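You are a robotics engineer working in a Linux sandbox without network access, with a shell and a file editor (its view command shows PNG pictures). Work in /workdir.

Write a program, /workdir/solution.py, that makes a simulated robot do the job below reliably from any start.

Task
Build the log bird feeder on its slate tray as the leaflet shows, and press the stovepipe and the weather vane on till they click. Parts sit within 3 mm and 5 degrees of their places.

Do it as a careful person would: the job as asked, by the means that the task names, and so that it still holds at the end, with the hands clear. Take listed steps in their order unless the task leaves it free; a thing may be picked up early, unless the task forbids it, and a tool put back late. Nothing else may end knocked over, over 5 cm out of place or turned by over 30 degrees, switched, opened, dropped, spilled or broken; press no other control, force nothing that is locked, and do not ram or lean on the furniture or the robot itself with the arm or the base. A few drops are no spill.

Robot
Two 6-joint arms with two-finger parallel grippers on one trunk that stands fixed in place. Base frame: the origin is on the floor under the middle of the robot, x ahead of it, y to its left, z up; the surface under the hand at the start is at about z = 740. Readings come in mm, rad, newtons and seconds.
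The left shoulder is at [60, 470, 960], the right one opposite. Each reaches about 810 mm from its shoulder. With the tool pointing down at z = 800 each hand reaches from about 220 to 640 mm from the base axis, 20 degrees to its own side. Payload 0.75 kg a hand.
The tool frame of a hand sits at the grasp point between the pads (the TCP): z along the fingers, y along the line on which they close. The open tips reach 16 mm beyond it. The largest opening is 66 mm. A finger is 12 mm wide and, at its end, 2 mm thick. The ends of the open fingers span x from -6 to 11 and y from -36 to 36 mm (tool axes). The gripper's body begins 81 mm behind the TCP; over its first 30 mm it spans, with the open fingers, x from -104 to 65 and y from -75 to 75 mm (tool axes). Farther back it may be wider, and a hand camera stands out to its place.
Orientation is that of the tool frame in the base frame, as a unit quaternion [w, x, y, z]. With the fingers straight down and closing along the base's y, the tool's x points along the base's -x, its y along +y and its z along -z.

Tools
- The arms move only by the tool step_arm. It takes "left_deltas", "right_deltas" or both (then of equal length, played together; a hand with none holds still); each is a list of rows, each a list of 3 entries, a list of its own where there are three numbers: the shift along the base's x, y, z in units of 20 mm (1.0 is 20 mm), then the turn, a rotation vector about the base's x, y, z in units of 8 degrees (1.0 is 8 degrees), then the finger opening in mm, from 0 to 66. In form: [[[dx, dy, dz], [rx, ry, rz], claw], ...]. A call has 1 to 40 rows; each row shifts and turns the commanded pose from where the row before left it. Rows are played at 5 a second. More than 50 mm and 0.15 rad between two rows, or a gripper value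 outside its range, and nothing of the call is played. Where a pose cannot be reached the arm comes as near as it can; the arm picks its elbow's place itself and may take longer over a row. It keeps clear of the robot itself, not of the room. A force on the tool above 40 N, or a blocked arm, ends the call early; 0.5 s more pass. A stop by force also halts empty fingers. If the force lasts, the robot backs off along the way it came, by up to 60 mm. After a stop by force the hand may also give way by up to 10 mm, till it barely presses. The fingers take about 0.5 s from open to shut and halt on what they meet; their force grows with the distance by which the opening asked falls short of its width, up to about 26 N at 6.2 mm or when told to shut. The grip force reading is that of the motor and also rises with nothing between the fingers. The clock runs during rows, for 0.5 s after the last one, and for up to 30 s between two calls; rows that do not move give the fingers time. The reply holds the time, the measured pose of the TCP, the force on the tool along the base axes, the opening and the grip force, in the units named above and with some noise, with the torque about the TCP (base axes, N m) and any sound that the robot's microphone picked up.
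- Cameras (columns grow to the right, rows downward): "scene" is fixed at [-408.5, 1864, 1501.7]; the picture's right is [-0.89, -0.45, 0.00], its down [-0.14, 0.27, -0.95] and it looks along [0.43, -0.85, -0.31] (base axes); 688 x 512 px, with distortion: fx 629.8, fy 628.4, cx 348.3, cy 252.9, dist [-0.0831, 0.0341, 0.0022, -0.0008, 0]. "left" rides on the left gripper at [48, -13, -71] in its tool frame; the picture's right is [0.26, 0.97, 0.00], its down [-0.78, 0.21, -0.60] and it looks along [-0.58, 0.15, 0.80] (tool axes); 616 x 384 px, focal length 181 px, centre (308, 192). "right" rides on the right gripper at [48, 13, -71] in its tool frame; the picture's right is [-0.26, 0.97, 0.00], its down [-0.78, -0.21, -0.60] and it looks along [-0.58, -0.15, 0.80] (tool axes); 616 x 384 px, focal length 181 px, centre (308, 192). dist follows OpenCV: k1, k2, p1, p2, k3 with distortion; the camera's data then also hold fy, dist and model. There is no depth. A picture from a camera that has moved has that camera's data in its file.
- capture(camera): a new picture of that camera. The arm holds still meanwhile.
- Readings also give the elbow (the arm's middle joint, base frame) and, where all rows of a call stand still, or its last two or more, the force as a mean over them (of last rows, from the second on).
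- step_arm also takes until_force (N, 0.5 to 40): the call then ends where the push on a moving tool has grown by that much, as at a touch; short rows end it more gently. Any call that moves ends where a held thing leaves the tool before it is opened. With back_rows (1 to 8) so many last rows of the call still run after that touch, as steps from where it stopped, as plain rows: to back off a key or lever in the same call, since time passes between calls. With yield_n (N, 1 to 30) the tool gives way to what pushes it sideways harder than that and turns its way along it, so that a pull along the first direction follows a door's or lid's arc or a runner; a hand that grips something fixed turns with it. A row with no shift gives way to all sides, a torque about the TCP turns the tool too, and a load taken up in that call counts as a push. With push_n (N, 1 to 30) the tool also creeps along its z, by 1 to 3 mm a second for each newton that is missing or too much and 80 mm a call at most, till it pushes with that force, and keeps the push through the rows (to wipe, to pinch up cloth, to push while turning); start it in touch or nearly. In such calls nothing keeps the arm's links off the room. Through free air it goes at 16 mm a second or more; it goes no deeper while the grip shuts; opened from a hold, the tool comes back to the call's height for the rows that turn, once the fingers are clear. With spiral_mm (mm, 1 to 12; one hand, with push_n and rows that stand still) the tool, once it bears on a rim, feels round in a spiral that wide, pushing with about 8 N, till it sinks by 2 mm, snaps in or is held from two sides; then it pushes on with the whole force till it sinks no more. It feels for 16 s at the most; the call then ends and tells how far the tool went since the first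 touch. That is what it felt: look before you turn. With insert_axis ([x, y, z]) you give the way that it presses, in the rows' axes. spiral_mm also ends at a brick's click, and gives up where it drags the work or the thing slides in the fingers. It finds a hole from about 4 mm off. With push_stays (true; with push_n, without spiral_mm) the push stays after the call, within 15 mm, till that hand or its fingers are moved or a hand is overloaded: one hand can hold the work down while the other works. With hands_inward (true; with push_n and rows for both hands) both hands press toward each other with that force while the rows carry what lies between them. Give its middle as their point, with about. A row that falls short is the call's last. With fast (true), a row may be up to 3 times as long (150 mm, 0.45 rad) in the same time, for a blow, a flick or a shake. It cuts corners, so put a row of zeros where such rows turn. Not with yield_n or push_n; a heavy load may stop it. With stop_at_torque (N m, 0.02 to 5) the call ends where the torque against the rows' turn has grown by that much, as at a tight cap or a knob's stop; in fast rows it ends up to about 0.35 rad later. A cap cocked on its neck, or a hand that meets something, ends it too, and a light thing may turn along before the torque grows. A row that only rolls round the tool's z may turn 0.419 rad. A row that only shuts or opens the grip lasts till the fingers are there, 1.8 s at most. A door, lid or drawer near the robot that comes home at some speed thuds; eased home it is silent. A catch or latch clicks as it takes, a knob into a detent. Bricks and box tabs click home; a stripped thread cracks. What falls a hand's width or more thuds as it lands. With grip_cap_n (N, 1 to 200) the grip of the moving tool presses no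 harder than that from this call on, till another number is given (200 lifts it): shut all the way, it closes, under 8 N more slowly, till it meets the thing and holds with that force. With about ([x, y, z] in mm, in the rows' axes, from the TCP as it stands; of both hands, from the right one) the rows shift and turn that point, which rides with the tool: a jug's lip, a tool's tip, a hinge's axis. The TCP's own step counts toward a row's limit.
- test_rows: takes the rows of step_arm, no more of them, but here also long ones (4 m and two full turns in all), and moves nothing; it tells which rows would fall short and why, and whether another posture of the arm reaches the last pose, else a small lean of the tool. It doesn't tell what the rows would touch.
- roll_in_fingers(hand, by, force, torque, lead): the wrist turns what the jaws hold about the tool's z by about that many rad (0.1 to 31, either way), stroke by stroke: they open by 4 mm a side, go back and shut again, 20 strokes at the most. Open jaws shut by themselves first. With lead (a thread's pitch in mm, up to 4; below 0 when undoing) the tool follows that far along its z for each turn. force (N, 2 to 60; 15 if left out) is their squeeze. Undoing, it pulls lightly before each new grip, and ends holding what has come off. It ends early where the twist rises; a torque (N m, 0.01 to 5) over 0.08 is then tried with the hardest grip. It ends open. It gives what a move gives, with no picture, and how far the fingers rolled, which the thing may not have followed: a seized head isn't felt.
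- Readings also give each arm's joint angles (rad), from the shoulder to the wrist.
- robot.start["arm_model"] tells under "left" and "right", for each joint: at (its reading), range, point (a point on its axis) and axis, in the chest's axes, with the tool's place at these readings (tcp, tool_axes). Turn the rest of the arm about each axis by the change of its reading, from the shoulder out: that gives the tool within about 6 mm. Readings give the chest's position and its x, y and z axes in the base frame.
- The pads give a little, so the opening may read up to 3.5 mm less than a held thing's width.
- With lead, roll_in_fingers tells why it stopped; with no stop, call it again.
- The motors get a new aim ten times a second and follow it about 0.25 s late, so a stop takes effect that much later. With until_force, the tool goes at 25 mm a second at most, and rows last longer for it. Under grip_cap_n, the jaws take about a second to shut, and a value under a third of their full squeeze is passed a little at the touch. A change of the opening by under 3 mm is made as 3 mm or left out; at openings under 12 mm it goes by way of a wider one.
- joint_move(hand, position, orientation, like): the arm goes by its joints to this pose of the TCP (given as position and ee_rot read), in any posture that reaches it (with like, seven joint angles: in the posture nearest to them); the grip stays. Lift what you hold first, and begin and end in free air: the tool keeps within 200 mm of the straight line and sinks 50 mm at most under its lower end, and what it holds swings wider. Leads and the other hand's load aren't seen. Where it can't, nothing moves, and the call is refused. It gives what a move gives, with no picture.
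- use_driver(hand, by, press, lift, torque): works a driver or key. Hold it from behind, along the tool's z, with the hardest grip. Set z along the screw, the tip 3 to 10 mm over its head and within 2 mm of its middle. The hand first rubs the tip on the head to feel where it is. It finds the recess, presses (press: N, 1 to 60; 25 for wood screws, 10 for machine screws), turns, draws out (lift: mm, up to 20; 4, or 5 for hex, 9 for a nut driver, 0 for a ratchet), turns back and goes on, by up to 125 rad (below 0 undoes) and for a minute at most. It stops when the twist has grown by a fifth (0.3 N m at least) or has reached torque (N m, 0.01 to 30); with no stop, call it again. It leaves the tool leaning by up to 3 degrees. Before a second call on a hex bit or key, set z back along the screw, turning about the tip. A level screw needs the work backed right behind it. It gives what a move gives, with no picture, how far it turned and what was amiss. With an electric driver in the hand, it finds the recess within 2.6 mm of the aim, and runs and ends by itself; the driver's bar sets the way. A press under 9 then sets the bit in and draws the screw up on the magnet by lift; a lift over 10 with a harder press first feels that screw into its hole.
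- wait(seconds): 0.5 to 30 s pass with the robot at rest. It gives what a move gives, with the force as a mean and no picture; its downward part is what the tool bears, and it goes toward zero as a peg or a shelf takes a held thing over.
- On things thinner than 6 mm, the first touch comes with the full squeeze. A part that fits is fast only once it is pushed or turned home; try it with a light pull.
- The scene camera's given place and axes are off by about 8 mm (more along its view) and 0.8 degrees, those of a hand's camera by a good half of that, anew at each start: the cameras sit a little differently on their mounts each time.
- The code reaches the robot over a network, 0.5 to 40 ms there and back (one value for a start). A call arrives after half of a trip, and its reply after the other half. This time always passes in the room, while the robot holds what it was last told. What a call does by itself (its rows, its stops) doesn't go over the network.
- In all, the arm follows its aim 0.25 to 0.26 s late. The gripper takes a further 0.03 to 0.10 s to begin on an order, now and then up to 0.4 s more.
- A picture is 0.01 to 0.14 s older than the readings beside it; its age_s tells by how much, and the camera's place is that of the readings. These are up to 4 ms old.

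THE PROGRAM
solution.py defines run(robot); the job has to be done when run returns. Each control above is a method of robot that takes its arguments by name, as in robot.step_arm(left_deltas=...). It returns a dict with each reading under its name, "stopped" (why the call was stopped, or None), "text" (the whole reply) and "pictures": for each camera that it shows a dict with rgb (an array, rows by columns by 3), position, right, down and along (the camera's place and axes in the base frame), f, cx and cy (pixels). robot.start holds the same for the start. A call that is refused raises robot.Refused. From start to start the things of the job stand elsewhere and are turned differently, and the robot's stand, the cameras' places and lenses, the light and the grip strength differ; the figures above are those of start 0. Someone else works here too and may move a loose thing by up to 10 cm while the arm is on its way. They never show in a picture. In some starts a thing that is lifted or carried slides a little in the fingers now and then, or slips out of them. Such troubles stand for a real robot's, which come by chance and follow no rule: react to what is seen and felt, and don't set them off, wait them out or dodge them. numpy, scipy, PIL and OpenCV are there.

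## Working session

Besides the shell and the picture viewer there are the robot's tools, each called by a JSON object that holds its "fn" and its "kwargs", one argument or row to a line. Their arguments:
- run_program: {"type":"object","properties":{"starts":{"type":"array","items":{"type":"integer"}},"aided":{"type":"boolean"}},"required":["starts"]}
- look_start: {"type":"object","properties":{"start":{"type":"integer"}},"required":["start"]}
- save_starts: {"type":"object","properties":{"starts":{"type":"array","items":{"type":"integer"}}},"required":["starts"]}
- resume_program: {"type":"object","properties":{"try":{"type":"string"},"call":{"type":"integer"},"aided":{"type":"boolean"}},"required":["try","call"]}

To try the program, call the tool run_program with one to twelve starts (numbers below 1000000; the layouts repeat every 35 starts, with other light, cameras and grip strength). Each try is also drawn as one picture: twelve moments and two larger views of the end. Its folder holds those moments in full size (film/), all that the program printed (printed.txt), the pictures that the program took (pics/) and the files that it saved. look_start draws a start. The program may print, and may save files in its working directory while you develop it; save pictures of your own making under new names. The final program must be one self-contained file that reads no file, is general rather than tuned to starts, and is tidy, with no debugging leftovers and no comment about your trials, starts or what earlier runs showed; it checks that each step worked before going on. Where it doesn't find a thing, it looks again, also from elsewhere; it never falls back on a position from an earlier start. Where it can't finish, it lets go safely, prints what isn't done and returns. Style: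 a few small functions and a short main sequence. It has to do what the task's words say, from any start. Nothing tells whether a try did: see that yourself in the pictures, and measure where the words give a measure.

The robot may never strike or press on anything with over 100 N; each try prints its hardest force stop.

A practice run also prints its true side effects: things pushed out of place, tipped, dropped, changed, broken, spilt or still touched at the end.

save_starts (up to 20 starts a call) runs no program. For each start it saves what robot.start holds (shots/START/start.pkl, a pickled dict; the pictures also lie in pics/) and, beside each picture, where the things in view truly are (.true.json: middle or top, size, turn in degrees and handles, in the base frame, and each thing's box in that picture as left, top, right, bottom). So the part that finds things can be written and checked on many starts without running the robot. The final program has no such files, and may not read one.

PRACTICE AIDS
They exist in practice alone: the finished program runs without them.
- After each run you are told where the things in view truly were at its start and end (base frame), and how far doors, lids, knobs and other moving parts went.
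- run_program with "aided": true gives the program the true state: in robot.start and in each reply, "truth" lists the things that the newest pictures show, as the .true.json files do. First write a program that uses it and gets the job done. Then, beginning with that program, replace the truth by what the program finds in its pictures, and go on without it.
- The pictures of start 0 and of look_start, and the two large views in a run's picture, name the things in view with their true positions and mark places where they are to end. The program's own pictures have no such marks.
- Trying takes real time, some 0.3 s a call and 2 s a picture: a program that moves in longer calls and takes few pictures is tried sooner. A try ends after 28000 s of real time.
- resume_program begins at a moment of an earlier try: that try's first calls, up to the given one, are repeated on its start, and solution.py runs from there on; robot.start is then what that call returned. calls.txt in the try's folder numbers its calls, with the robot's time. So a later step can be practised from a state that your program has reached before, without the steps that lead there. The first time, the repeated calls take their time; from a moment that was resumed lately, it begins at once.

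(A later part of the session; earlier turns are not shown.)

```bash
cd /workdir && cat dev/src/60_handle*
```

```text
# ---------------------------------------------------------------- taking and setting down

def squarings(held):
    """The poses in the hand that the flat pads can turn a part to: a flat face, or else a round side, against them."""
    x, y, z = held[:3, :3].T
    faces = unit(np.array([x, y, z, y + z, y - z]))
    for normal in [*faces, *-faces, *(unit(Y - axis[1] * axis) for axis in (x, z) if abs(axis[1]) < 0.62)]:
        if normal[1] > 0.78:
            squared = pose(rotation=turn(unit(np.cross(normal, Y)) * np.arccos(min(normal[1], 1)))) @ held
            yield shifted(squared, -Y * squared[1, 3])


def locate_load(site, arm, view, guesses=()):
    """Measure how the part sits in the fingers; tells whether it was seen there."""
    loads = [arm.load.at(arm.tool @ frame) for frame in [*guesses, arm.load.frame]]
    if arm.load.name == 'perch':
        found, seen = snap(view, loads[:1], site.besides(), (4, 1, 1, 0.1, 1.5, 1), (12, 8, 4, 2, 2), loads[0].frame)
    else:
        hinge, fitting = arm.tool @ pose(TIPS - 4 * Z), (site.besides(), (3, 2, 3, 4, 6, 4), (12, 8, 4, 2, 2), arm.tool)
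        found, seen = snap(view, loads, *fitting)
        if found < 0.75:
            tilts = [seen.at(hinge @ pose(rotation=spin(Y, tilt)) @ inv(hinge) @ loads[0].frame) for tilt in (12, -12, 25, -25)]
            twists = [seen.at(seen.frame @ pose(rotation=spin(Z, twist))) for twist in (15, -15, 30, -30) * (seen.name == 'vane')]
            better, turned = snap(view, twists + tilts, *fitting)
            found, seen = max((found, seen), (better - 0.2, turned), key=merit)
    dbg('    load', found, misfit(inv(arm.tool) @ seen.frame @ inv(arm.load.frame), np.eye(4)))
    show('load %.2f' % found, view, [seen], site.besides())
    if arm.gap < EMPTY:
        raise Setback(f'the {seen.name} has slipped out')
    sure = found > (0.55 if 'log' in seen.name else 0.4)
    arm.load = seen.at(inv(arm.tool) @ (seen if sure else loads[0]).frame)
    return sure


def approach(site, part, arm, grasp, opening):
    """Have a close look at a part and bring the fingers to it; gives the part as seen."""
    site.go(arm, standoff(part.frame @ grasp), opening=opening)
    view = arm.look()
    site.refresh(view, part)
    found, seen = snap_loose(view, part, site.besides(part), (20, 12, 8, 4, 2, 2), True)
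    quality = found * agreement(view, seen, site.besides(part))[0]
    dbg('    look %.2f' % quality, misfit(seen.frame, part.frame))
    show('pick %.2f' % quality, view, [seen], site.besides(part))
    needed = 0.6 if 'log' in part.name else 0.33 if part.name == 'perch' else 0.42
    if quality < needed or taken(seen.heart, site.besides(part), 0):
        site.refind(view, part)
        raise Setback(f'the {part.name} is not where it was')
    lowest, tool = moved(seen.frame, seen.shape.corners)[:, 2].min(), seen.frame @ grasp
    known = site.loose[site.loose.index(part)] = seen.at(raised(seen.frame, (TABLE - lowest) * (lowest < TABLE + 6)))
    if abs(misfit(seen.frame, part.frame)).max() > 12 or np.isinf(arm.strain(known.frame @ grasp)):
        raise Setback(f'the {part.name} has moved')
    arm.glide(tool @ pose((0, 0, -25)), tool, step=8, rests=2)
    return known, seen


def take(site, part, arm, grasp):
    """Pinch a part and lift it."""
    width = 60 if 'gable' in part.name and abs(grasp[0, 1]) > 0.7 else WIDTH[part.name]
    site.tried.append((part.name, arm, grasp))
    known, seen = approach(site, part, arm, grasp, min(round(width + 12), 66))
    tool = seen.frame @ grasp
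    arm.settle(tool, (1.5, 1.5, 1.5))
    if abs(tool[2, 1]) > 0.3:  # the lower finger is near the table, and closing makes room to go deeper
        arm.grip(round(width + 6))
        arm.settle(tool @ pose((0, 0, 3)), (2, 2, 1))
    arm.grip(0, grip_cap_n=200)
    dbg('    gap', arm.gap, misfit(arm.tool, tool))
    if not -4 < arm.gap - width < 8:
        raise Setback(f'the fingers missed the {part.name}')
    site.loose.remove(known)
    arm.load = seen.at(inv(arm.tool) @ seen.frame)
    arm.glide(raised(arm.tool, 40), step=10, rests=2)
    if not locate_load(site, arm, arm.look(), squarings(arm.load.frame)) and part.name != 'perch':
        arm.glide(tool, step=6, rests=2)
        let_go(site, arm)
        raise Setback(f'the {part.name} was taken badly')


def drag(site, log, arm, stance, shift):
    """Press the shut fingertips into a log's notch and draw it along the table."""
    known, seen = approach(site, log, arm, stance, 0)
    tool = raised(seen.frame @ stance, -6)
    site.loose.remove(known)
    site.lost.append(seen.at(shifted(seen.frame, shift / 2)))
    arm.glide(tool, shifted(tool, shift), step=4, rests=2)
    dbg('    dragged', shift, diff(arm.tool, shifted(tool, shift)))
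    arm.glide(raised(arm.tool, 50), step=8)


def fetch(site, name):
    """Take a part of a kind; but first deal with a part that is misplaced or out of reach, or that lies in the way."""
    site.search({thing.name for thing in site.lost} | ({name} - {thing.name for thing in site.loose}))
    if not (parts := [thing for thing in site.loose if thing.name == name]):
        raise Failure(f'no {name} was found')
    for thing in (thing for thing in site.loose if misplaced(site, thing)):
        if move := route_for(site, thing.name, thing).start([thing], direct=thing.name == name):
            return take(site, *move)
        if 'log' in thing.name and not site.tray.holds(thing.heart, 8) and (pull := tow(site, thing)):
            return drag(site, thing, *pull)
    if move := route_for(site, name).start(parts):
        return take(site, *move)
    for thing in hindrances(site, parts):
        if move := route_for(site, thing.name).start([thing], direct=False):
            return take(site, *move)
    for log in parts * ('log' in name):
        if pull := tow(site, log):
            return drag(site, log, *pull)
    site.lose(parts[0])
    raise Setback(f'no {name} can be reached')


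def let_go(site, arm, room=13):
    """Open the fingers and draw the hand up; the part counts as lost till it is seen again."""
    site.lost.append(arm.held)
    arm.load = None
    arm.grip(min(round(arm.gap + room), 66))
    arm.glide(raised(arm.tool, 20), raised(arm.tool @ pose((0, 0, -20)), 35), step=8, rests=2)


def set_down(site, arm, spot):
    """Put the held part on a free spot of the table, or as near over it as the hand gets."""
    site.go(arm, arm.bringing(raised(spot, 40)))
    locate_load(site, arm, arm.look())
    tool = arm.bringing(spot)
    tool = raised(tool, max(Relief(site.besides()).dip(tool, *hand_points(opening_for(arm.load.name))) - 2, -1))
    arm.glide(raised(tool, 15), tool, step=5, rests=2)
    arm.settle(tool, (9, 9, 2))
    let_go(site, arm)
    part = site.lost.pop()
    site.loose.append(part.at(shifted(spot, (part.frame - spot)[:3, 3] * (1, 1, 0))))


# ---------------------------------------------------------------- building

def survey(site, arm, place, tray=None):
    """Measure the load and the tray in one picture; gives the tray's frame, which stays as given if it is hidden."""
    view = arm.look()
    if not locate_load(site, arm, view):
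        raise Setback(f'the {arm.load.name} is not seen in the hand')
    if (tray := site.sight(view, place[:3, 3], [arm.held], tray, tray)) is None:
        site.refind_tray()
        raise Setback('the tray was not in its place')
    if np.isinf(arm.strain(arm.bringing(tray @ place))):
        raise Setback(f'the {arm.load.name} cannot reach its place as it is held')
    return tray


def thread(site, arm, tray, rim):
    """Circle with the held part on the pins' tips, wider and wider, till it sinks onto them; gives the tray's frame."""
    centre = np.array([0, 0, -8.0])
    arm.glide(*(arm.bringing(tray @ raised(rim, height)) for height in (7, -7)), step=3)
    for count in range(24):
        if count % 6 == 0:
            tray = survey(site, arm, rim, tray)
        error = (arm.held.frame - tray @ rim)[:3, 3]
        dbg('      thread', count, centre, error)
        if error[2] < -4.5:
            return survey(site, arm, rim, tray) if count % 6 else tray
        if count > 5 and norm(error[:2]) > 11:
            break
        centre[:2] = (centre - (0.3 if count % 6 else 0.7) * error)[:2].clip(-6, 6)
        leads = [centre + (2 + count / 5) * spin(Z, 130 * count + angle) @ X for angle in (0, 45, 90)]
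        arm.follow([arm.joints(arm.bringing(shifted(tray @ rim, lead))) for lead in leads])
    raise Setback(f'the {arm.load.name} did not go on')


def lower(arm, seat):
    """Take the held part down its pins; gives the height at which it stopped."""
    while (height := arm.held.frame[2, 3] - seat[2, 3]) > 2.5:
        arm.glide(arm.bringing(raised(seat, max(height - 25, -3))), step=5)
        dbg('      lower', diff(arm.held.frame, seat))
        if arm.held.frame[2, 3] - seat[2, 3] > height - 1:
            break
    return height


def holes(name):
    return np.outer((-1, 1), PINNED.get(name, 0) * X)


def check_pins(part, rim, depth):
    """Make sure that each hole of a part has sunk onto its pin by this much."""
    error = moved(part.frame, holes(part.name)) - moved(rim, holes(part.name))
    dbg('    threaded', misfit(part.frame, rim))
    if norm(error[:, :2], axis=1).max() > 5 or error[:, 2].max() > -depth or norm(misfit(part.frame, rim)[3:5]) > 14:
        raise Setback(f'the {part.name} is not on its pins')


def insert(site, arm, route, place):
    """Bring the held part over its place and down into it."""
    aside = 120 * SIGN[arm.side] * (route.name == 'roof')
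    site.go(arm, arm.bringing(site.tray.frame @ shifted(place, (0, aside, route.slide + HOVER))))
    tray = survey(site, arm, place)
    if route.name == 'perch':
        tool = arm.bringing(tray @ shifted(place, (-3.5, 0, 8)))
        arm.glide(raised(tool, 8), tool, step=4, rests=2)
        return arm.settle(tool, (1.2, 1.2, 3))
    rim = raised(place, route.slide)
    if aside:
        site.go(arm, arm.bringing(tray @ raised(rim, HOVER)))
    arm.glide(arm.bringing(tray @ raised(rim, 7)), step=5, rests=2)
    tray = thread(site, arm, survey(site, arm, place, tray), rim)
    check_pins(arm.held, tray @ rim, 2)
    points, margins = hand_points(opening_for(route.name))
    drop = np.clip(route.relief.dip(arm.bringing(site.tray.frame @ place), points, margins), 0, route.allowed + 3)
    if route.name in PRESSED:
        rotation = spin(Z, heading(tray @ place) - heading(arm.held.frame)) @ arm.held.frame[:3, :3]
        return arm.glide(arm.bringing(pose(moved(tray, place[:3, 3] + (drop + 2) * Z), rotation)), step=2, rests=2)
    for _ in range(3):
        if lower(arm, tray @ raised(place, drop)) < 7:
            break
        tray = survey(site, arm, rim, tray)
        check_pins(arm.held, tray @ rim, 8)


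def view_aslant(site, arm, swerve):
    """A slanting picture of the place that is due and the tray's frame in it, or None for both."""
    name, place, _ = site.due
    part = Thing(name, site.tray.frame @ place)
    stances = product((200, 240, 300), (0,), (35, 20), np.multiply((1, 0.5), swerve * SIGN[arm.side]))
    with site.including(part):
        view = site.look_at(arm, part.frame[:3, 3], stances)
        return view, view and site.sight(view, place[:3, 3])


def measure(view, part, others):
    """A part as a picture shows it near its seat, as (quality, thing)."""
    return fit(view, [part], others, (1.5, 1.5, 3, 2, 3, 3), (12, 8, 4, 2, 2), part.frame)


def seated(seen, part):
    return np.all(abs(misfit(seen.frame, part.frame)) < (5 if part.name in PRESSED else (2.5, 2.5, 3, 3, 2.5, 2.5)))


def judge(view, part, others, slide):
    """What suits a picture best, as (quality, thing): a part in its seat, hanging above it, or with one end beside its pin."""
    quality, seen = measure(view, part, others)
    dbg('    inspect', quality, misfit(seen.frame, part.frame))
    if quality > (0.25 if part.name in PRESSED else 0.9) and seated(seen, part):
        return quality, seen
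    frames = [raised(part.frame, height) for height in np.arange(4, slide + 4, 8)]
    frames += [part.frame @ pose(hole + 4 * Z, spin(Z, yaw)) @ pose(-hole) for hole, yaw in product(holes(part.name), (12, -12))]
    rival, stuck = fit(view, [part.at(frame) for frame in frames], others, (2, 2, 5, 7, 7, 3), (12, 8, 4, 2, 2))
    dbg('    rival', rival, misfit(stuck.frame, part.frame))
    return (rival, stuck) if rival > quality + 0.06 else (quality, seen)


def inspect(site):
    """Whether the part that is due sits in its place, seen if need be from two sides; one that is stuck there is loose."""
    name, place, slide = site.due
    arm, needed, stuck = min(site.arms, key=lambda arm: arm.parked), 0.25 if name in PRESSED else 0.55, []
    for swerve in (0, 35):
        view, tray = view_aslant(site, arm, swerve)
        if tray is None:
            site.refind_tray()
            continue
        part, others = Thing(name, tray @ place), site.feeder(tray) + site.loose
        quality, seen = judge(view, part, others, slide)
        show('inspect %.2f' % quality, view, [seen], others)
        if seated(seen, part) and quality > max([needed, *map(merit, stuck)]):
            return True
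        if not seated(seen, part) and misfit(seen.frame, part.frame)[2] > -4:
            dbg('    hanging', quality, misfit(seen.frame, part.frame))
            stuck.append((quality * site.credit(seen), seen))
    site.loose += [seen for quality, seen in sorted(stuck, key=merit)[-1:] if quality > needed]
    return False


def stance_costs(site, part, tools):
    """For each arm, the effort of bringing its fingertips down to each of these poses at a part."""
    relief = Relief(site.besides(part))
    return np.array([effort(arm, relief, opening_for(part.name), tools, raised(tools, 35)) + tools[:, 2, 2] for arm in site.arms])


def perch_heights(view, seat):
    """How far above its seat the bright top of the perch is seen against the slate, towards either end."""
    heights, skyward = np.arange(-6, 16, 0.25), unit(np.cross(X, moved(inv(seat), view.camera[:3, 3])))
    result = []
    for end in (-1, 1):
        points = np.arange(22, 43, 2)[:, None, None] * end * X + heights[:, None] * Z + 6 * np.sign(skyward[2]) * skyward
        profile = np.median(view.colours(view.pixels(moved(seat, points)))[..., 0], axis=0)
        edge = 6 + np.argmax(profile[:-12] - profile[12:])
        result.append(heights[edge] if profile[edge - 6] > 1.35 * profile[edge + 6] else np.nan)
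    return np.array(result)


def nudge(site, place, end):
    """Push an end of the perch off the cradle's wall with the shut fingertips, so that it drops in."""
    part = Thing('perch', site.tray.frame @ place)
    stances = np.array([pinch((82 * end, place[1, 3], 30.5), yaw, roll, pitch, 0)
                        for yaw, roll, pitch in product((0, 180), (0, 15, -15, 30, -30), PITCHES[:9])])
    costs = stance_costs(site, part, site.tray.frame @ stances) + [[0.3 * arm.parked] for arm in site.arms]
    if np.isfinite(costs.min()):
        side, index = np.unravel_index(costs.argmin(), costs.shape)
        arm, stance = site.arms[side], stances[index]
        site.go(arm, site.tray.frame @ raised(stance, 30), opening=24)
        tray = site.sight(arm.look(), stance[:3, 3], [part], otherwise=site.tray.frame)
        arm.glide(tray @ stance, step=6, rests=2, opening=0)
        arm.settle(tray @ stance, (4, 2, 1.5))
        arm.glide(tray @ shifted(stance, -22 * end * X), step=3, rests=2)
        dbg('    nudged', end, arm.side, diff(arm.tool, tray @ shifted(stance, -22 * end * X)))
        arm.glide(tray @ shifted(stance, (-16 * end, 0, 12)), tray @ shifted(stance, (-16 * end, 0, 45)), step=8)


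def seat_perch(site, place):
    """Work the perch, dropped with its near end on the wall, into both cradles."""
    end = -1
    for swerve in (-35, -50):
        with suppress(Setback):
            nudge(site, place, end)
        view, tray = view_aslant(site, site.arms[int(place[1, 3] < 0)], swerve)
        heights = np.full(2, np.nan) if tray is None else perch_heights(view, tray @ place)
        dbg('    perch', heights)
        show('perch', view, [Thing('perch', site.tray.frame @ place if tray is None else tray @ place)], site.besides())
        if -1.5 < heights.min() and heights.max() < 4 and np.ptp(heights) < 2.5:
            return
        end = np.sign(heights[1] - heights[0]) if np.ptp(heights) > 1.5 else -end
    wedged = heights.min() > 3 and np.ptp(heights) < 2.5  # it then stands on edge
    site.loose.append(Thing('perch', site.tray.frame @ place @ pose(2 * Z, spin(X, -45 * np.sign(place[1, 3]) * wedged))))
    raise Setback('the perch does not lie in its cradles')


def straighten(arm, tool):
    """Turn the vane on its pin by pinching the fish between the flat pads."""
    arm.glide(raised(tool, 15), step=5, rests=2)
    arm.settle(raised(tool, 15), (0.8, 0.8, 3))
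    arm.grip(0, grip_cap_n=200)
    arm.grip(20)


def press(site, arm, part, stance):
    """Press the pipe or the vane straight down with the fingertips, harder and harder, till it clicks."""
    place, tray = inv(site.tray.frame) @ part.frame, site.tray.frame
    site.go(arm, raised(part.frame @ stance, 35), opening=20)
    for height in (16, 6):
        view = arm.look()
        if (tray := site.sight(view, place[:3, 3], [], tray, tray if height < 10 else None)) is None:
            raise Setback('the feeder is not in its place')
        if part.name == 'vane':
            quality, seen = measure(view, part.at(tray @ place), site.feeder(tray))
            dbg('    vane', quality, misfit(seen.frame, tray @ place))
            show('vane %.2f' % quality, view, [seen], site.feeder(tray))
            if quality < 0.4 or abs(misfit(seen.frame, tray @ place)[5]) > 2:
                straighten(arm, tray @ place @ stance)
        arm.glide(raised(tray @ place @ stance, height), step=5, rests=2)
    tool, lead = tray @ place @ stance, np.zeros(2)
    arm.grip(9)
    arm.settle(raised(tool, 4), (1, 1, 4))
    for force in (1.5, 3, *range(5, 30, 3)):
        error = (tool - arm.tool)[:3, 3]
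        lead += 0.5 * (error[:2] - error[:2].clip(-0.8, 0.8))
        arm.push(shifted(tool, (*lead, -error[2])), force)
        dbg('    push', force, diff(arm.tool, tool), np.array(arm.reply[arm.side + '_mean force']), arm.gap)
        if arm.clicked or arm.tool[2, 3] < tool[2, 3] - 9:
            break


def press_home(site, name, place):
    """Press the pipe or the vane till it clicks, from another side each time."""
    tried = np.zeros((len(site.arms), len(stances := pressings(name))))
    for _ in range(5):
        part = Thing(name, site.tray.frame @ place)
        costs = stance_costs(site, part, part.frame @ stances)
        if any(arm.clicked for arm in site.arms) or np.isinf(costs.min()):
            break
        side, stance = np.unravel_index((costs + tried).argmin(), costs.shape)
        arm, tried[side] = site.arms[side], tried[side] + 0.5 * (stances[:, :3, 2] @ stances[stance, :3, 2] > 0.95)
        dbg('  press', arm.side, costs[side, stance], stances[stance, :3, 2])
        with suppress(Setback), site.including(part):
            press(site, arm, part, stances[stance])
        with suppress(Setback):
            arm.glide(raised(arm.tool, 3), rests=2)
            arm.glide(raised(arm.tool, 40), step=6, opening=16)
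        if not arm.clicked and not inspect(site):
            raise Setback(f'the {name} is off its pin')
    if not any(arm.clicked for arm in site.arms):
        raise Failure(f'the {name} did not click')


def secure(site):
    """Finish off the part that has been put in its place, and count it as built."""
    name, place, _ = site.due
    if name == 'perch':
        seat_perch(site, place)
    elif name in PRESSED:
        press_home(site, name, place)
    site.built.append(Thing(name, site.tray.frame @ place))


def deliver(site, arm, may_insert):
    """Put the held part in its place, or else on the table for a better grasp; tells whether it went in its place."""
    route = route_for(site, arm.load.name)
    due = route.name == site.due[0]
    if not (due and may_insert) or (place := route.place(arm)) is None:
        if (spot := route.spot(arm, apart=not due)) is None:
            raise Failure(f'there is nowhere to put the {route.name}')
        dbg('  stage', spot[:3, 3], heading(spot))
        set_down(site, arm, spot)
        return False
    for hand in site.arms:
        hand.clicked = False
    try:
        insert(site, arm, route, place)
    except Setback:
        if not arm.clicked:
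            raise
    let_go(site, arm, 32 if route.name in PRESSED else 13)  # the pipe's cap and the fish overhang the fingers
    return True


def recover(site):
    """After a setback, get the hands free and empty."""
    for arm in (arm for arm in site.arms if not arm.parked):
        if arm.load and arm.gap < EMPTY:
            site.lost.append(arm.held)
            arm.load = None
        with suppress(Setback):
            if not arm.load:
                arm.grip(max(arm.opening, min(arm.gap + 12, 66), 30))
        with suppress(Setback):
            arm.glide(raised(arm.tool @ pose((0, 0, -10 * (not arm.load))), 25), step=8)


def install(site):
    """Fetch the part that is due and build it in; what is done next always follows from what is known by then."""
    name, deliveries, site.tried = site.due[0], 0, []
    for site.attempt in range(40):
        try:
            if arm := next((arm for arm in site.arms if arm.load), None):
                deliveries += 1
                if deliver(site, arm, deliveries <= 2) and name not in PINNED:
                    return secure(site)
            elif site.attempt and site.missing()[name] and inspect(site):
                return secure(site)
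            else:
                deliveries = 0
                fetch(site, name)
        except Setback as setback:
            dbg('  SETBACK', setback)
            recover(site)
    raise Failure(f'the {name} would not go into its place')
```

```bash
cd /workdir && cat dev/src/70_main.py && cat dev/src/30_arm.py
```

```text
# ---------------------------------------------------------------- the job

def get_ready(robot):
    """Calibrate the arms, and find the tray and the parts."""
    arms = [Arm(robot, side) for side in SIGN]
    site = Site(arms, calibrate(arms))
    site.search(KIT, tumbled=False)
    return site


def review(site):
    """Look over the finished feeder, and report how the last parts sit on it."""
    arm, top = min(site.arms, key=lambda arm: arm.parked), STEPS[-3][1][:3, 3]
    view = site.look_at(arm, moved(site.tray.frame, top), product((220, 260, 300), (0,), (35, 20), (0, 20, -20)))
    if view and (tray := site.sight(view, top)) is not None:
        feeder = site.feeder(tray)
        for part in feeder[-3:]:
            quality, seen = measure(view, part, [other for other in feeder if other is not part])
            shift, twist = norm(misfit(seen.frame, part.frame).reshape(2, 3), axis=1)
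            print(f'The {part.name}', f'sits {shift:.1f} mm and {twist:.1f} degrees off.' if quality > 0.3 else 'is not seen well.')


def withdraw(site):
    """Put down whatever is still held, and take both hands away from the work."""
    for arm in site.arms:
        with suppress(Setback, Failure):
            if arm.load and (spot := route_for(site, arm.load.name).spot(arm, apart=True)) is not None:
                set_down(site, arm, spot)
        with suppress(Setback, Failure):
            if arm.load:
                let_go(site, arm)
            arm.park(Relief(site.besides()))


def run(robot):
    site = None
    try:
        site = get_ready(robot)
        for _ in STEPS:
            install(site)
        with suppress(Setback, Failure):
            review(site)
    except (Failure, Setback, robot.Refused) as reason:
        remaining = STEPS[len(site.built) - 1:] if site else STEPS
        print(f'Stopped, because {reason}. Not done: {", ".join(name for name, _, _ in remaining)}.')
    if site:
        withdraw(site)
# ---------------------------------------------------------------- the arms

SIGN = {'left': 1, 'right': -1}
UPPER_ARM, FOREARM, HAND, CRANK = 305.84, 300.0, 199.72, 0.19607
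FINGER = [(16, -0.8, 9.2, 0.1, 1.6), (-20, -13.5, 16.5, 3.4, 17), (-43, -21, 25.5, 5.3, 29),
          (-53, -23, 29, 6, 30), (-65, -23, 27, 6, 30), (-81, -23, 21, 6, 25)]
TIPS = np.array([4.0, 0, 16])
BODY = [(both(28), both(76), -112, -74), ((-105, -35), both(42), -135, -81), ((40, 66), both(32), -111, -66)]
BALLS = np.array([(0, 45, -80, 55), (0, -45, -80, 55), (0, 30, -20, 43), (0, -30, -20, 43), (-85, 0, -105, 52),
                  (35, 0, -95, 52), (0, 0, -150, 62)])  # around the hand: middle and radius
TRUNK_FRONT, TRUNK_TOP = 160, 820
STIFFNESS = np.array([220, 220, 230, 80, 80, 20])  # N m / rad
LIMITS = np.array([(-1.7, -0.9, 0.5, -2.9, 0.3, -2.9), (1.7, 1.21, 2.6, 2.9, 2.1, 2.9)])


def finger_solids(gap, first, last):
    """Both fingers between two of their sections, each given as z and its ranges in x and y."""
    points = np.vstack([box((x0, x1), (y0, y1), (z,)) for z, x0, x1, y0, y1 in FINGER[first:last + 1]])
    return [('finger', (points + (0, gap / 2, 0)) * (1, side, 1)) for side in (1, -1)]


@cache
def hand_points(gap):
    """Points on the hand, and for each the margin that it needs."""
    depths, *ranges = np.transpose(FINGER)
    groups = [(lattice(both(25), both(30), (-235, -160), 40), 3)]
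    for z, side in product((16, 10, 3, -4, -12, -20, -31, -43, -55, -68), (1, -1)):
        x0, x1, y0, y1 = (np.interp(-z, -depths, column) for column in ranges)
        margin = (z < -10) + (z < -40)
        groups.append((lattice((x0, x1), (y0 + gap / 2, y1 + gap / 2), (z, z), 8 + 7 * margin) * (1, side, 1), margin))
    for x, y, back, front in BODY:
        groups += [(lattice(x, y, (front, front), 15), 2), (lattice(x, y, (back, back), 40), 3)]
    return np.vstack([points for points, _ in groups]), np.concatenate([[margin] * len(points) for points, margin in groups])


class Relief:
    """The heights of things over the table, to keep the hands clear of them."""

    def __init__(self, things):
        self.levels = np.full((len(UPWARD), len(GRID[0]), len(GRID[1])), TABLE, np.float32)
        self.levels[:, GRID[0] < TRUNK_FRONT + 30] = TRUNK_TOP - 10
        for window, heights in (thing.stamp for thing in things):
            np.maximum(self.levels[window], heights, out=self.levels[window])
        self.levels += np.float32(UPWARD)[:, None, None]

    def dip(self, frames, points, margins):
        """How deep points that ride on each of the frames reach into the relief."""
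        frames = frames[..., :3, :].astype(np.float32)
        x, y, z = np.moveaxis(frames[..., :3] @ np.float32(points.T) + frames[..., 3:], -2, 0)
        rows, columns = (((c - float(axis[0] - 1)) / 2).astype(int).clip(0, len(axis) - 1) for axis, c in zip(GRID, (x, y)))
        return (self.levels[np.minimum(margins, len(UPWARD) - 1), rows, columns] - z).max(axis=-1)

    def free(self, frames, name):
        """Whether the table is bare under and around a part in each of the frames."""
        shadows = frames.copy()
        shadows[..., 2, :] = 0, 0, 0, TABLE + UPWARD[3] + 1
        return self.dip(shadows, SHAPES[name].filling, 3) < 0


def nominal_mount(side):
    k = -SIGN[side]
    axes = [[-0.2562 * k, 0.9666, 0], [-0.776, -0.2055 * k, -0.5964], [-0.5765, -0.153 * k, 0.8027]]
    return pose((48.1, 12.8 * k, -71), Rotation.from_matrix(np.transpose(axes)).as_matrix())


def camera_pose(picture):
    axes = np.transpose([picture['right'], picture['down'], picture['along']])
    return pose(picture['position'], Rotation.from_matrix(axes).as_matrix())


def table_colour(picture):
    """The colour that the table has in this camera's pictures."""
    view = View(picture, camera_pose(picture), None)
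    pixels = np.stack(np.meshgrid(np.arange(0, 616, 3), np.arange(0, 135, 3)), axis=-1)
    x, y, _ = np.moveaxis(view.on_level(pixels, TABLE), -1, 0)
    colours = view.colours(pixels)[(x > 290) & (x < 600) & (abs(y) < 450)]
    warmth = np.log(colours[:, 0] + 4) - np.log(colours[:, 2] + 4)
    return np.median(colours[(abs(warmth - 0.28) < 0.2) & (colours[:, 1] > np.percentile(colours[:, 1], 40))], axis=0)


def shoulder(side):
    return np.array([60.0, 470 * SIGN[side], 960])


def forward(side, q):
    upper = turn(Z * q[0]) @ turn(Y * (q[1] + CRANK))
    fore = turn(Z * q[0]) @ turn(Y * (q[1] + q[2]))
    hand = fore @ turn(Z * q[3]) @ turn(Y * q[4]) @ turn(Z * q[5])
    return pose(shoulder(side) + UPPER_ARM * upper[:, 2] + FOREARM * fore[:, 2] + HAND * hand[:, 2], hand)


def inverse(side, tools):
    """The joint angles for one or many tool poses; the arm is stretched where they are too far."""
    x, y, z = np.moveaxis(tools[..., :3, 3] - HAND * tools[..., :3, 2] - shoulder(side), -1, 0)
    bend = np.arccos(((x * x + y * y + z * z - UPPER_ARM ** 2 - FOREARM ** 2) / (2 * UPPER_ARM * FOREARM)).clip(-1, 1))
    waist = np.arctan2(y, x)
    lift = np.arctan2(np.hypot(x, y), z) - np.arctan2(FOREARM * np.sin(bend), UPPER_ARM + FOREARM * np.cos(bend))
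    fore = Rotation.from_euler('ZY', np.stack([waist, lift + bend], axis=-1).reshape(-1, 2)).as_matrix()
    wrist = fore.reshape(*waist.shape, 3, 3).swapaxes(-1, -2) @ tools[..., :3, :3]
    return np.stack([waist, lift - CRANK, bend + CRANK, np.arctan2(wrist[..., 1, 2], wrist[..., 0, 2]),
                     np.arccos(wrist[..., 2, 2].clip(-1, 1)), np.arctan2(wrist[..., 2, 1], -wrist[..., 2, 0])], axis=-1)


def friction(q):
    """How far each joint sags from its command, and the half width of its dead band."""
    load = 7.2 * np.sin(q[1] + CRANK) + 4.0 * np.sin(q[1] + q[2])
    return np.array([0, 3.2 * load, 5, 0, 1, 0]) / 1000, np.array([3, 10 + 1.5 * load, 5.5, 2.5, 3, 3.5]) / 1000


class Setback(Exception):
    """A step went wrong; the job goes on from what is seen next."""


class Failure(Exception):
    """The job cannot go on."""


class Arm:
    """One arm with its camera. Its poses are true ones: those of the readings plus the joints' offsets."""

    def __init__(self, robot, side):
        self.robot, self.side, self.picture = robot, side, robot.start['pictures'][side]
        self.offsets, self.mount, self.white = np.zeros(6), nominal_mount(side), table_colour(self.picture)
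        self.opening, self.clicked, self.knocks = 66.0, False, 0
        self.note(robot.start)
        self.aim, self.slack, self.astray, self.parked, self.load = self.read, np.zeros(6), True, False, None

    def listen(self, reply):
        self.clicked |= any(sound in str(reply.get('heard')) for sound in ('snap', 'click'))
        return reply

    def note(self, reply):
        self.reply, self.gap = self.listen(reply), reply[self.side + '_finger_gap']
        rotation = Rotation.from_quat(np.roll(reply[self.side + '_ee_rot'], -1)).as_matrix()
        self.read = inverse(self.side, pose(reply[self.side + '_position'], rotation))

    @property
    def tool(self):
        return forward(self.side, self.read + self.offsets)

    def joints(self, tools):
        """The readings at which the tool truly has these poses."""
        return inverse(self.side, tools) - self.offsets

    @property
    def held(self):
        return self.load.at(self.tool @ self.load.frame)

    def bringing(self, frames):
        """The tool poses that bring the load to these frames."""
        return frames @ inv(self.load.frame)

    def strain(self, tools):
        """0 where the joints are far from their limits and the hand from the trunk, 1 at a limit, infinite beyond."""
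        q = self.joints(tools)
        x, _, z = np.moveaxis(tools[..., :3, :3] @ BALLS[:, :3].T + tools[..., :3, 3:], -2, 0)
        clear = np.hypot((x - TRUNK_FRONT).clip(0), (z - TRUNK_TOP).clip(0)) - BALLS[:, 3]
        wrist = norm(tools[..., :2, 3] - HAND * tools[..., :2, 2], axis=-1)
        travel = np.minimum(q - LIMITS[0], LIMITS[1] - q).min(axis=-1)
        room = np.min([travel / 0.3, clear.min(axis=-1) / 20, wrist / 30 - 5], axis=0)
        return np.where(room < 0, np.inf, (1 - room).clip(0) ** 2)

    def viewpoint(self, target, distance, roll=0, lean=0, swerve=0):
        """A tool pose from which the camera sees a point, leaning outward no more than the reach needs."""
        bearing = np.degrees(np.arctan2(*(target - shoulder(self.side))[1::-1])) + swerve
        for lean in range(lean, 65, 4):
            rotation = spin(Z, bearing) @ spin(Y, -lean) @ DOWNWARD @ spin(Z, roll)
            tool = pose(target - rotation @ (self.mount[:3, 3] + distance * np.array([-0.2, 0, 0.98])), rotation)
            if self.strain(tool) < 1:
                return tool
        return None

    def play(self, aims, opening=None, rests=1, **options):
        """Send joint aims as rows."""
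        self.opening = self.opening if opening is None else opening
        aims = [self.aim, *aims]
        aims += aims[-1:] * rests
        rows = []
        for start, end in zip(aims, aims[1:]):
            first, last = forward(self.side, start), forward(self.side, end)
            count = int(max(norm(last[:3, 3] - first[:3, 3]) / 40, norm(turn_vector(last[:3, :3] @ first[:3, :3].T)) / 0.13)) + 1
            poses = [forward(self.side, q) for q in np.linspace(start, end, count + 1)]
            rows += [[((b[:3, 3] - a[:3, 3]) / 20).tolist(), (np.degrees(turn_vector(b[:3, :3] @ a[:3, :3].T)) / 8).tolist(),
                      float(self.opening)] for a, b in zip(poses, poses[1:])]
        for first in range(0, len(rows), 40):
            self.note(self.robot.step_arm(**{self.side + '_deltas': rows[first:first + 40]}, **options))
            if self.reply['stopped'] or any('out of reach' in key for key in self.reply):
                self.aim, self.astray = self.read - friction(self.read)[0], True
                self.knocks += 'force' in str(self.reply['stopped'])
                if self.knocks > 5:
                    raise Failure(f'the {self.side} hand keeps running into something')
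                raise Setback(self.reply['stopped'] or 'a pose was out of reach')
        self.aim = aims[-1]

    def follow(self, path, **options):
        """Take the joints along a path of readings, leading each by its sag and its dead band."""
        aims, last = [], self.read.copy()
        for q in path:
            moving = abs(q - last) > 0.0015
            self.slack[moving], last[moving] = np.sign(q - last)[moving], q[moving]
            sag, band = friction(q)
            aims.append(q - sag + self.slack * band)
        self.play(aims, **options)

    def resync(self):
        """Make the robot's commanded pose known again; for use in free air."""
        self.aim, self.astray = self.read - friction(self.read)[0], False
        tool = forward(self.side, self.aim)
        self.note(self.robot.joint_move(hand=self.side, position=tool[:3, 3].tolist(),
                                        orientation=np.roll(Rotation.from_matrix(tool[:3, :3]).as_quat(), 1).tolist()))

    def swing(self, goal, relief, **options):
        """Move nearly straight in joint space, rising as far as it takes to pass over everything."""
        if self.astray:
            self.resync()
        if self.load and (depth := relief.dip(self.held.frame, self.load.shape.filling, 1)) > 0:
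            self.glide(raised(self.tool, depth + 10), step=5, rests=2)
        start, end, self.parked = self.read, self.joints(goal), False
        count = int(max(norm(goal[:3, 3] - self.tool[:3, 3]) / 25, abs(end - start).max() / 0.12)) + 2
        tools = np.array([forward(self.side, q + self.offsets) for q in np.linspace(start, end, count)])
        points, margins = hand_points(round(self.gap))
        lift = relief.dip(tools, points, margins + 3)
        if self.load:
            lift = np.maximum(lift, relief.dip(tools @ self.load.frame, self.load.shape.filling, 4))
        lift = maximum_filter1d(lift.clip(0), 3)
        tools[:, 2, 3] += np.minimum(np.maximum.accumulate(lift), np.maximum.accumulate(lift[::-1])[::-1])
        wrist = tools[:, :3, 3] - HAND * tools[:, :3, 2] - shoulder(self.side)
        excess = 1 - np.sqrt(597 ** 2 - wrist[:, 2:] ** 2) / norm(wrist[:, :2], axis=1, keepdims=True)
        tools[:, :2, 3] -= wrist[:, :2] * excess.clip(0)
        self.glide(*tools, goal, step=30, rests=2, **options)

    def glide(self, *goals, step=12, **options):
        """Move the tool in straight lines, by about step millimetres a row."""
        poses = [self.tool]
        for goal in goals:
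            poses += list(between(poses[-1], goal, step))
        self.follow(self.joints(np.array(poses[1:])), **options)

    def settle(self, goal, tolerance=(1.2, 1.2, 2.0)):
        """Work off what the joints' friction has left of the way to a pose, without bearing on what is below."""
        lead = np.zeros(3)
        for _ in range(3):
            error = goal[:3, 3] - self.tool[:3, 3]
            dbg('      settle', error, self.reply[self.side + '_force'][2])
            if self.reply[self.side + '_force'][2] > 12:
                goal, lead[2], error[2] = raised(goal, 0.5 - error[2]), 0, 0
            elif np.all(abs(error) < tolerance):
                break
            lead += 0.5 * error
            self.follow([self.joints(shifted(goal, lead))])

    def push(self, tool, force):
        """Bear down with the fingertips at a pose, leading each joint by the twist that its share of the force takes."""
        q = self.joints(tool)
        heights = [moved(forward(self.side, q + step), TIPS)[2] for step in np.vstack([np.zeros(6), np.eye(6) / 1000])]
        torques, (sag, band) = force * (heights[0] - np.array(heights[1:])), friction(q)
        self.slack = np.tanh(torques / STIFFNESS / band * 4)
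        self.play([q - sag + self.slack * band + torques / STIFFNESS], rests=3)

    def grip(self, opening, **options):
        self.play([], opening, rests=4, **options)

    def look(self):
        self.picture = self.listen(self.robot.capture(camera=self.side))['pictures'][self.side]
        self.read = inverse(self.side, camera_pose(self.picture) @ inv(nominal_mount(self.side)))
        fingers = Shape(finger_solids(self.gap, 0, 1) + finger_solids(self.gap, 1, 5))
        return View(self.picture, self.tool @ self.mount, self.white, [(fingers, inv(self.mount))])

    def park(self, relief):
        if not self.parked:
            self.swing(pose((300, 440 * SIGN[self.side], 1020), DOWNWARD), relief)
            self.parked = True
```

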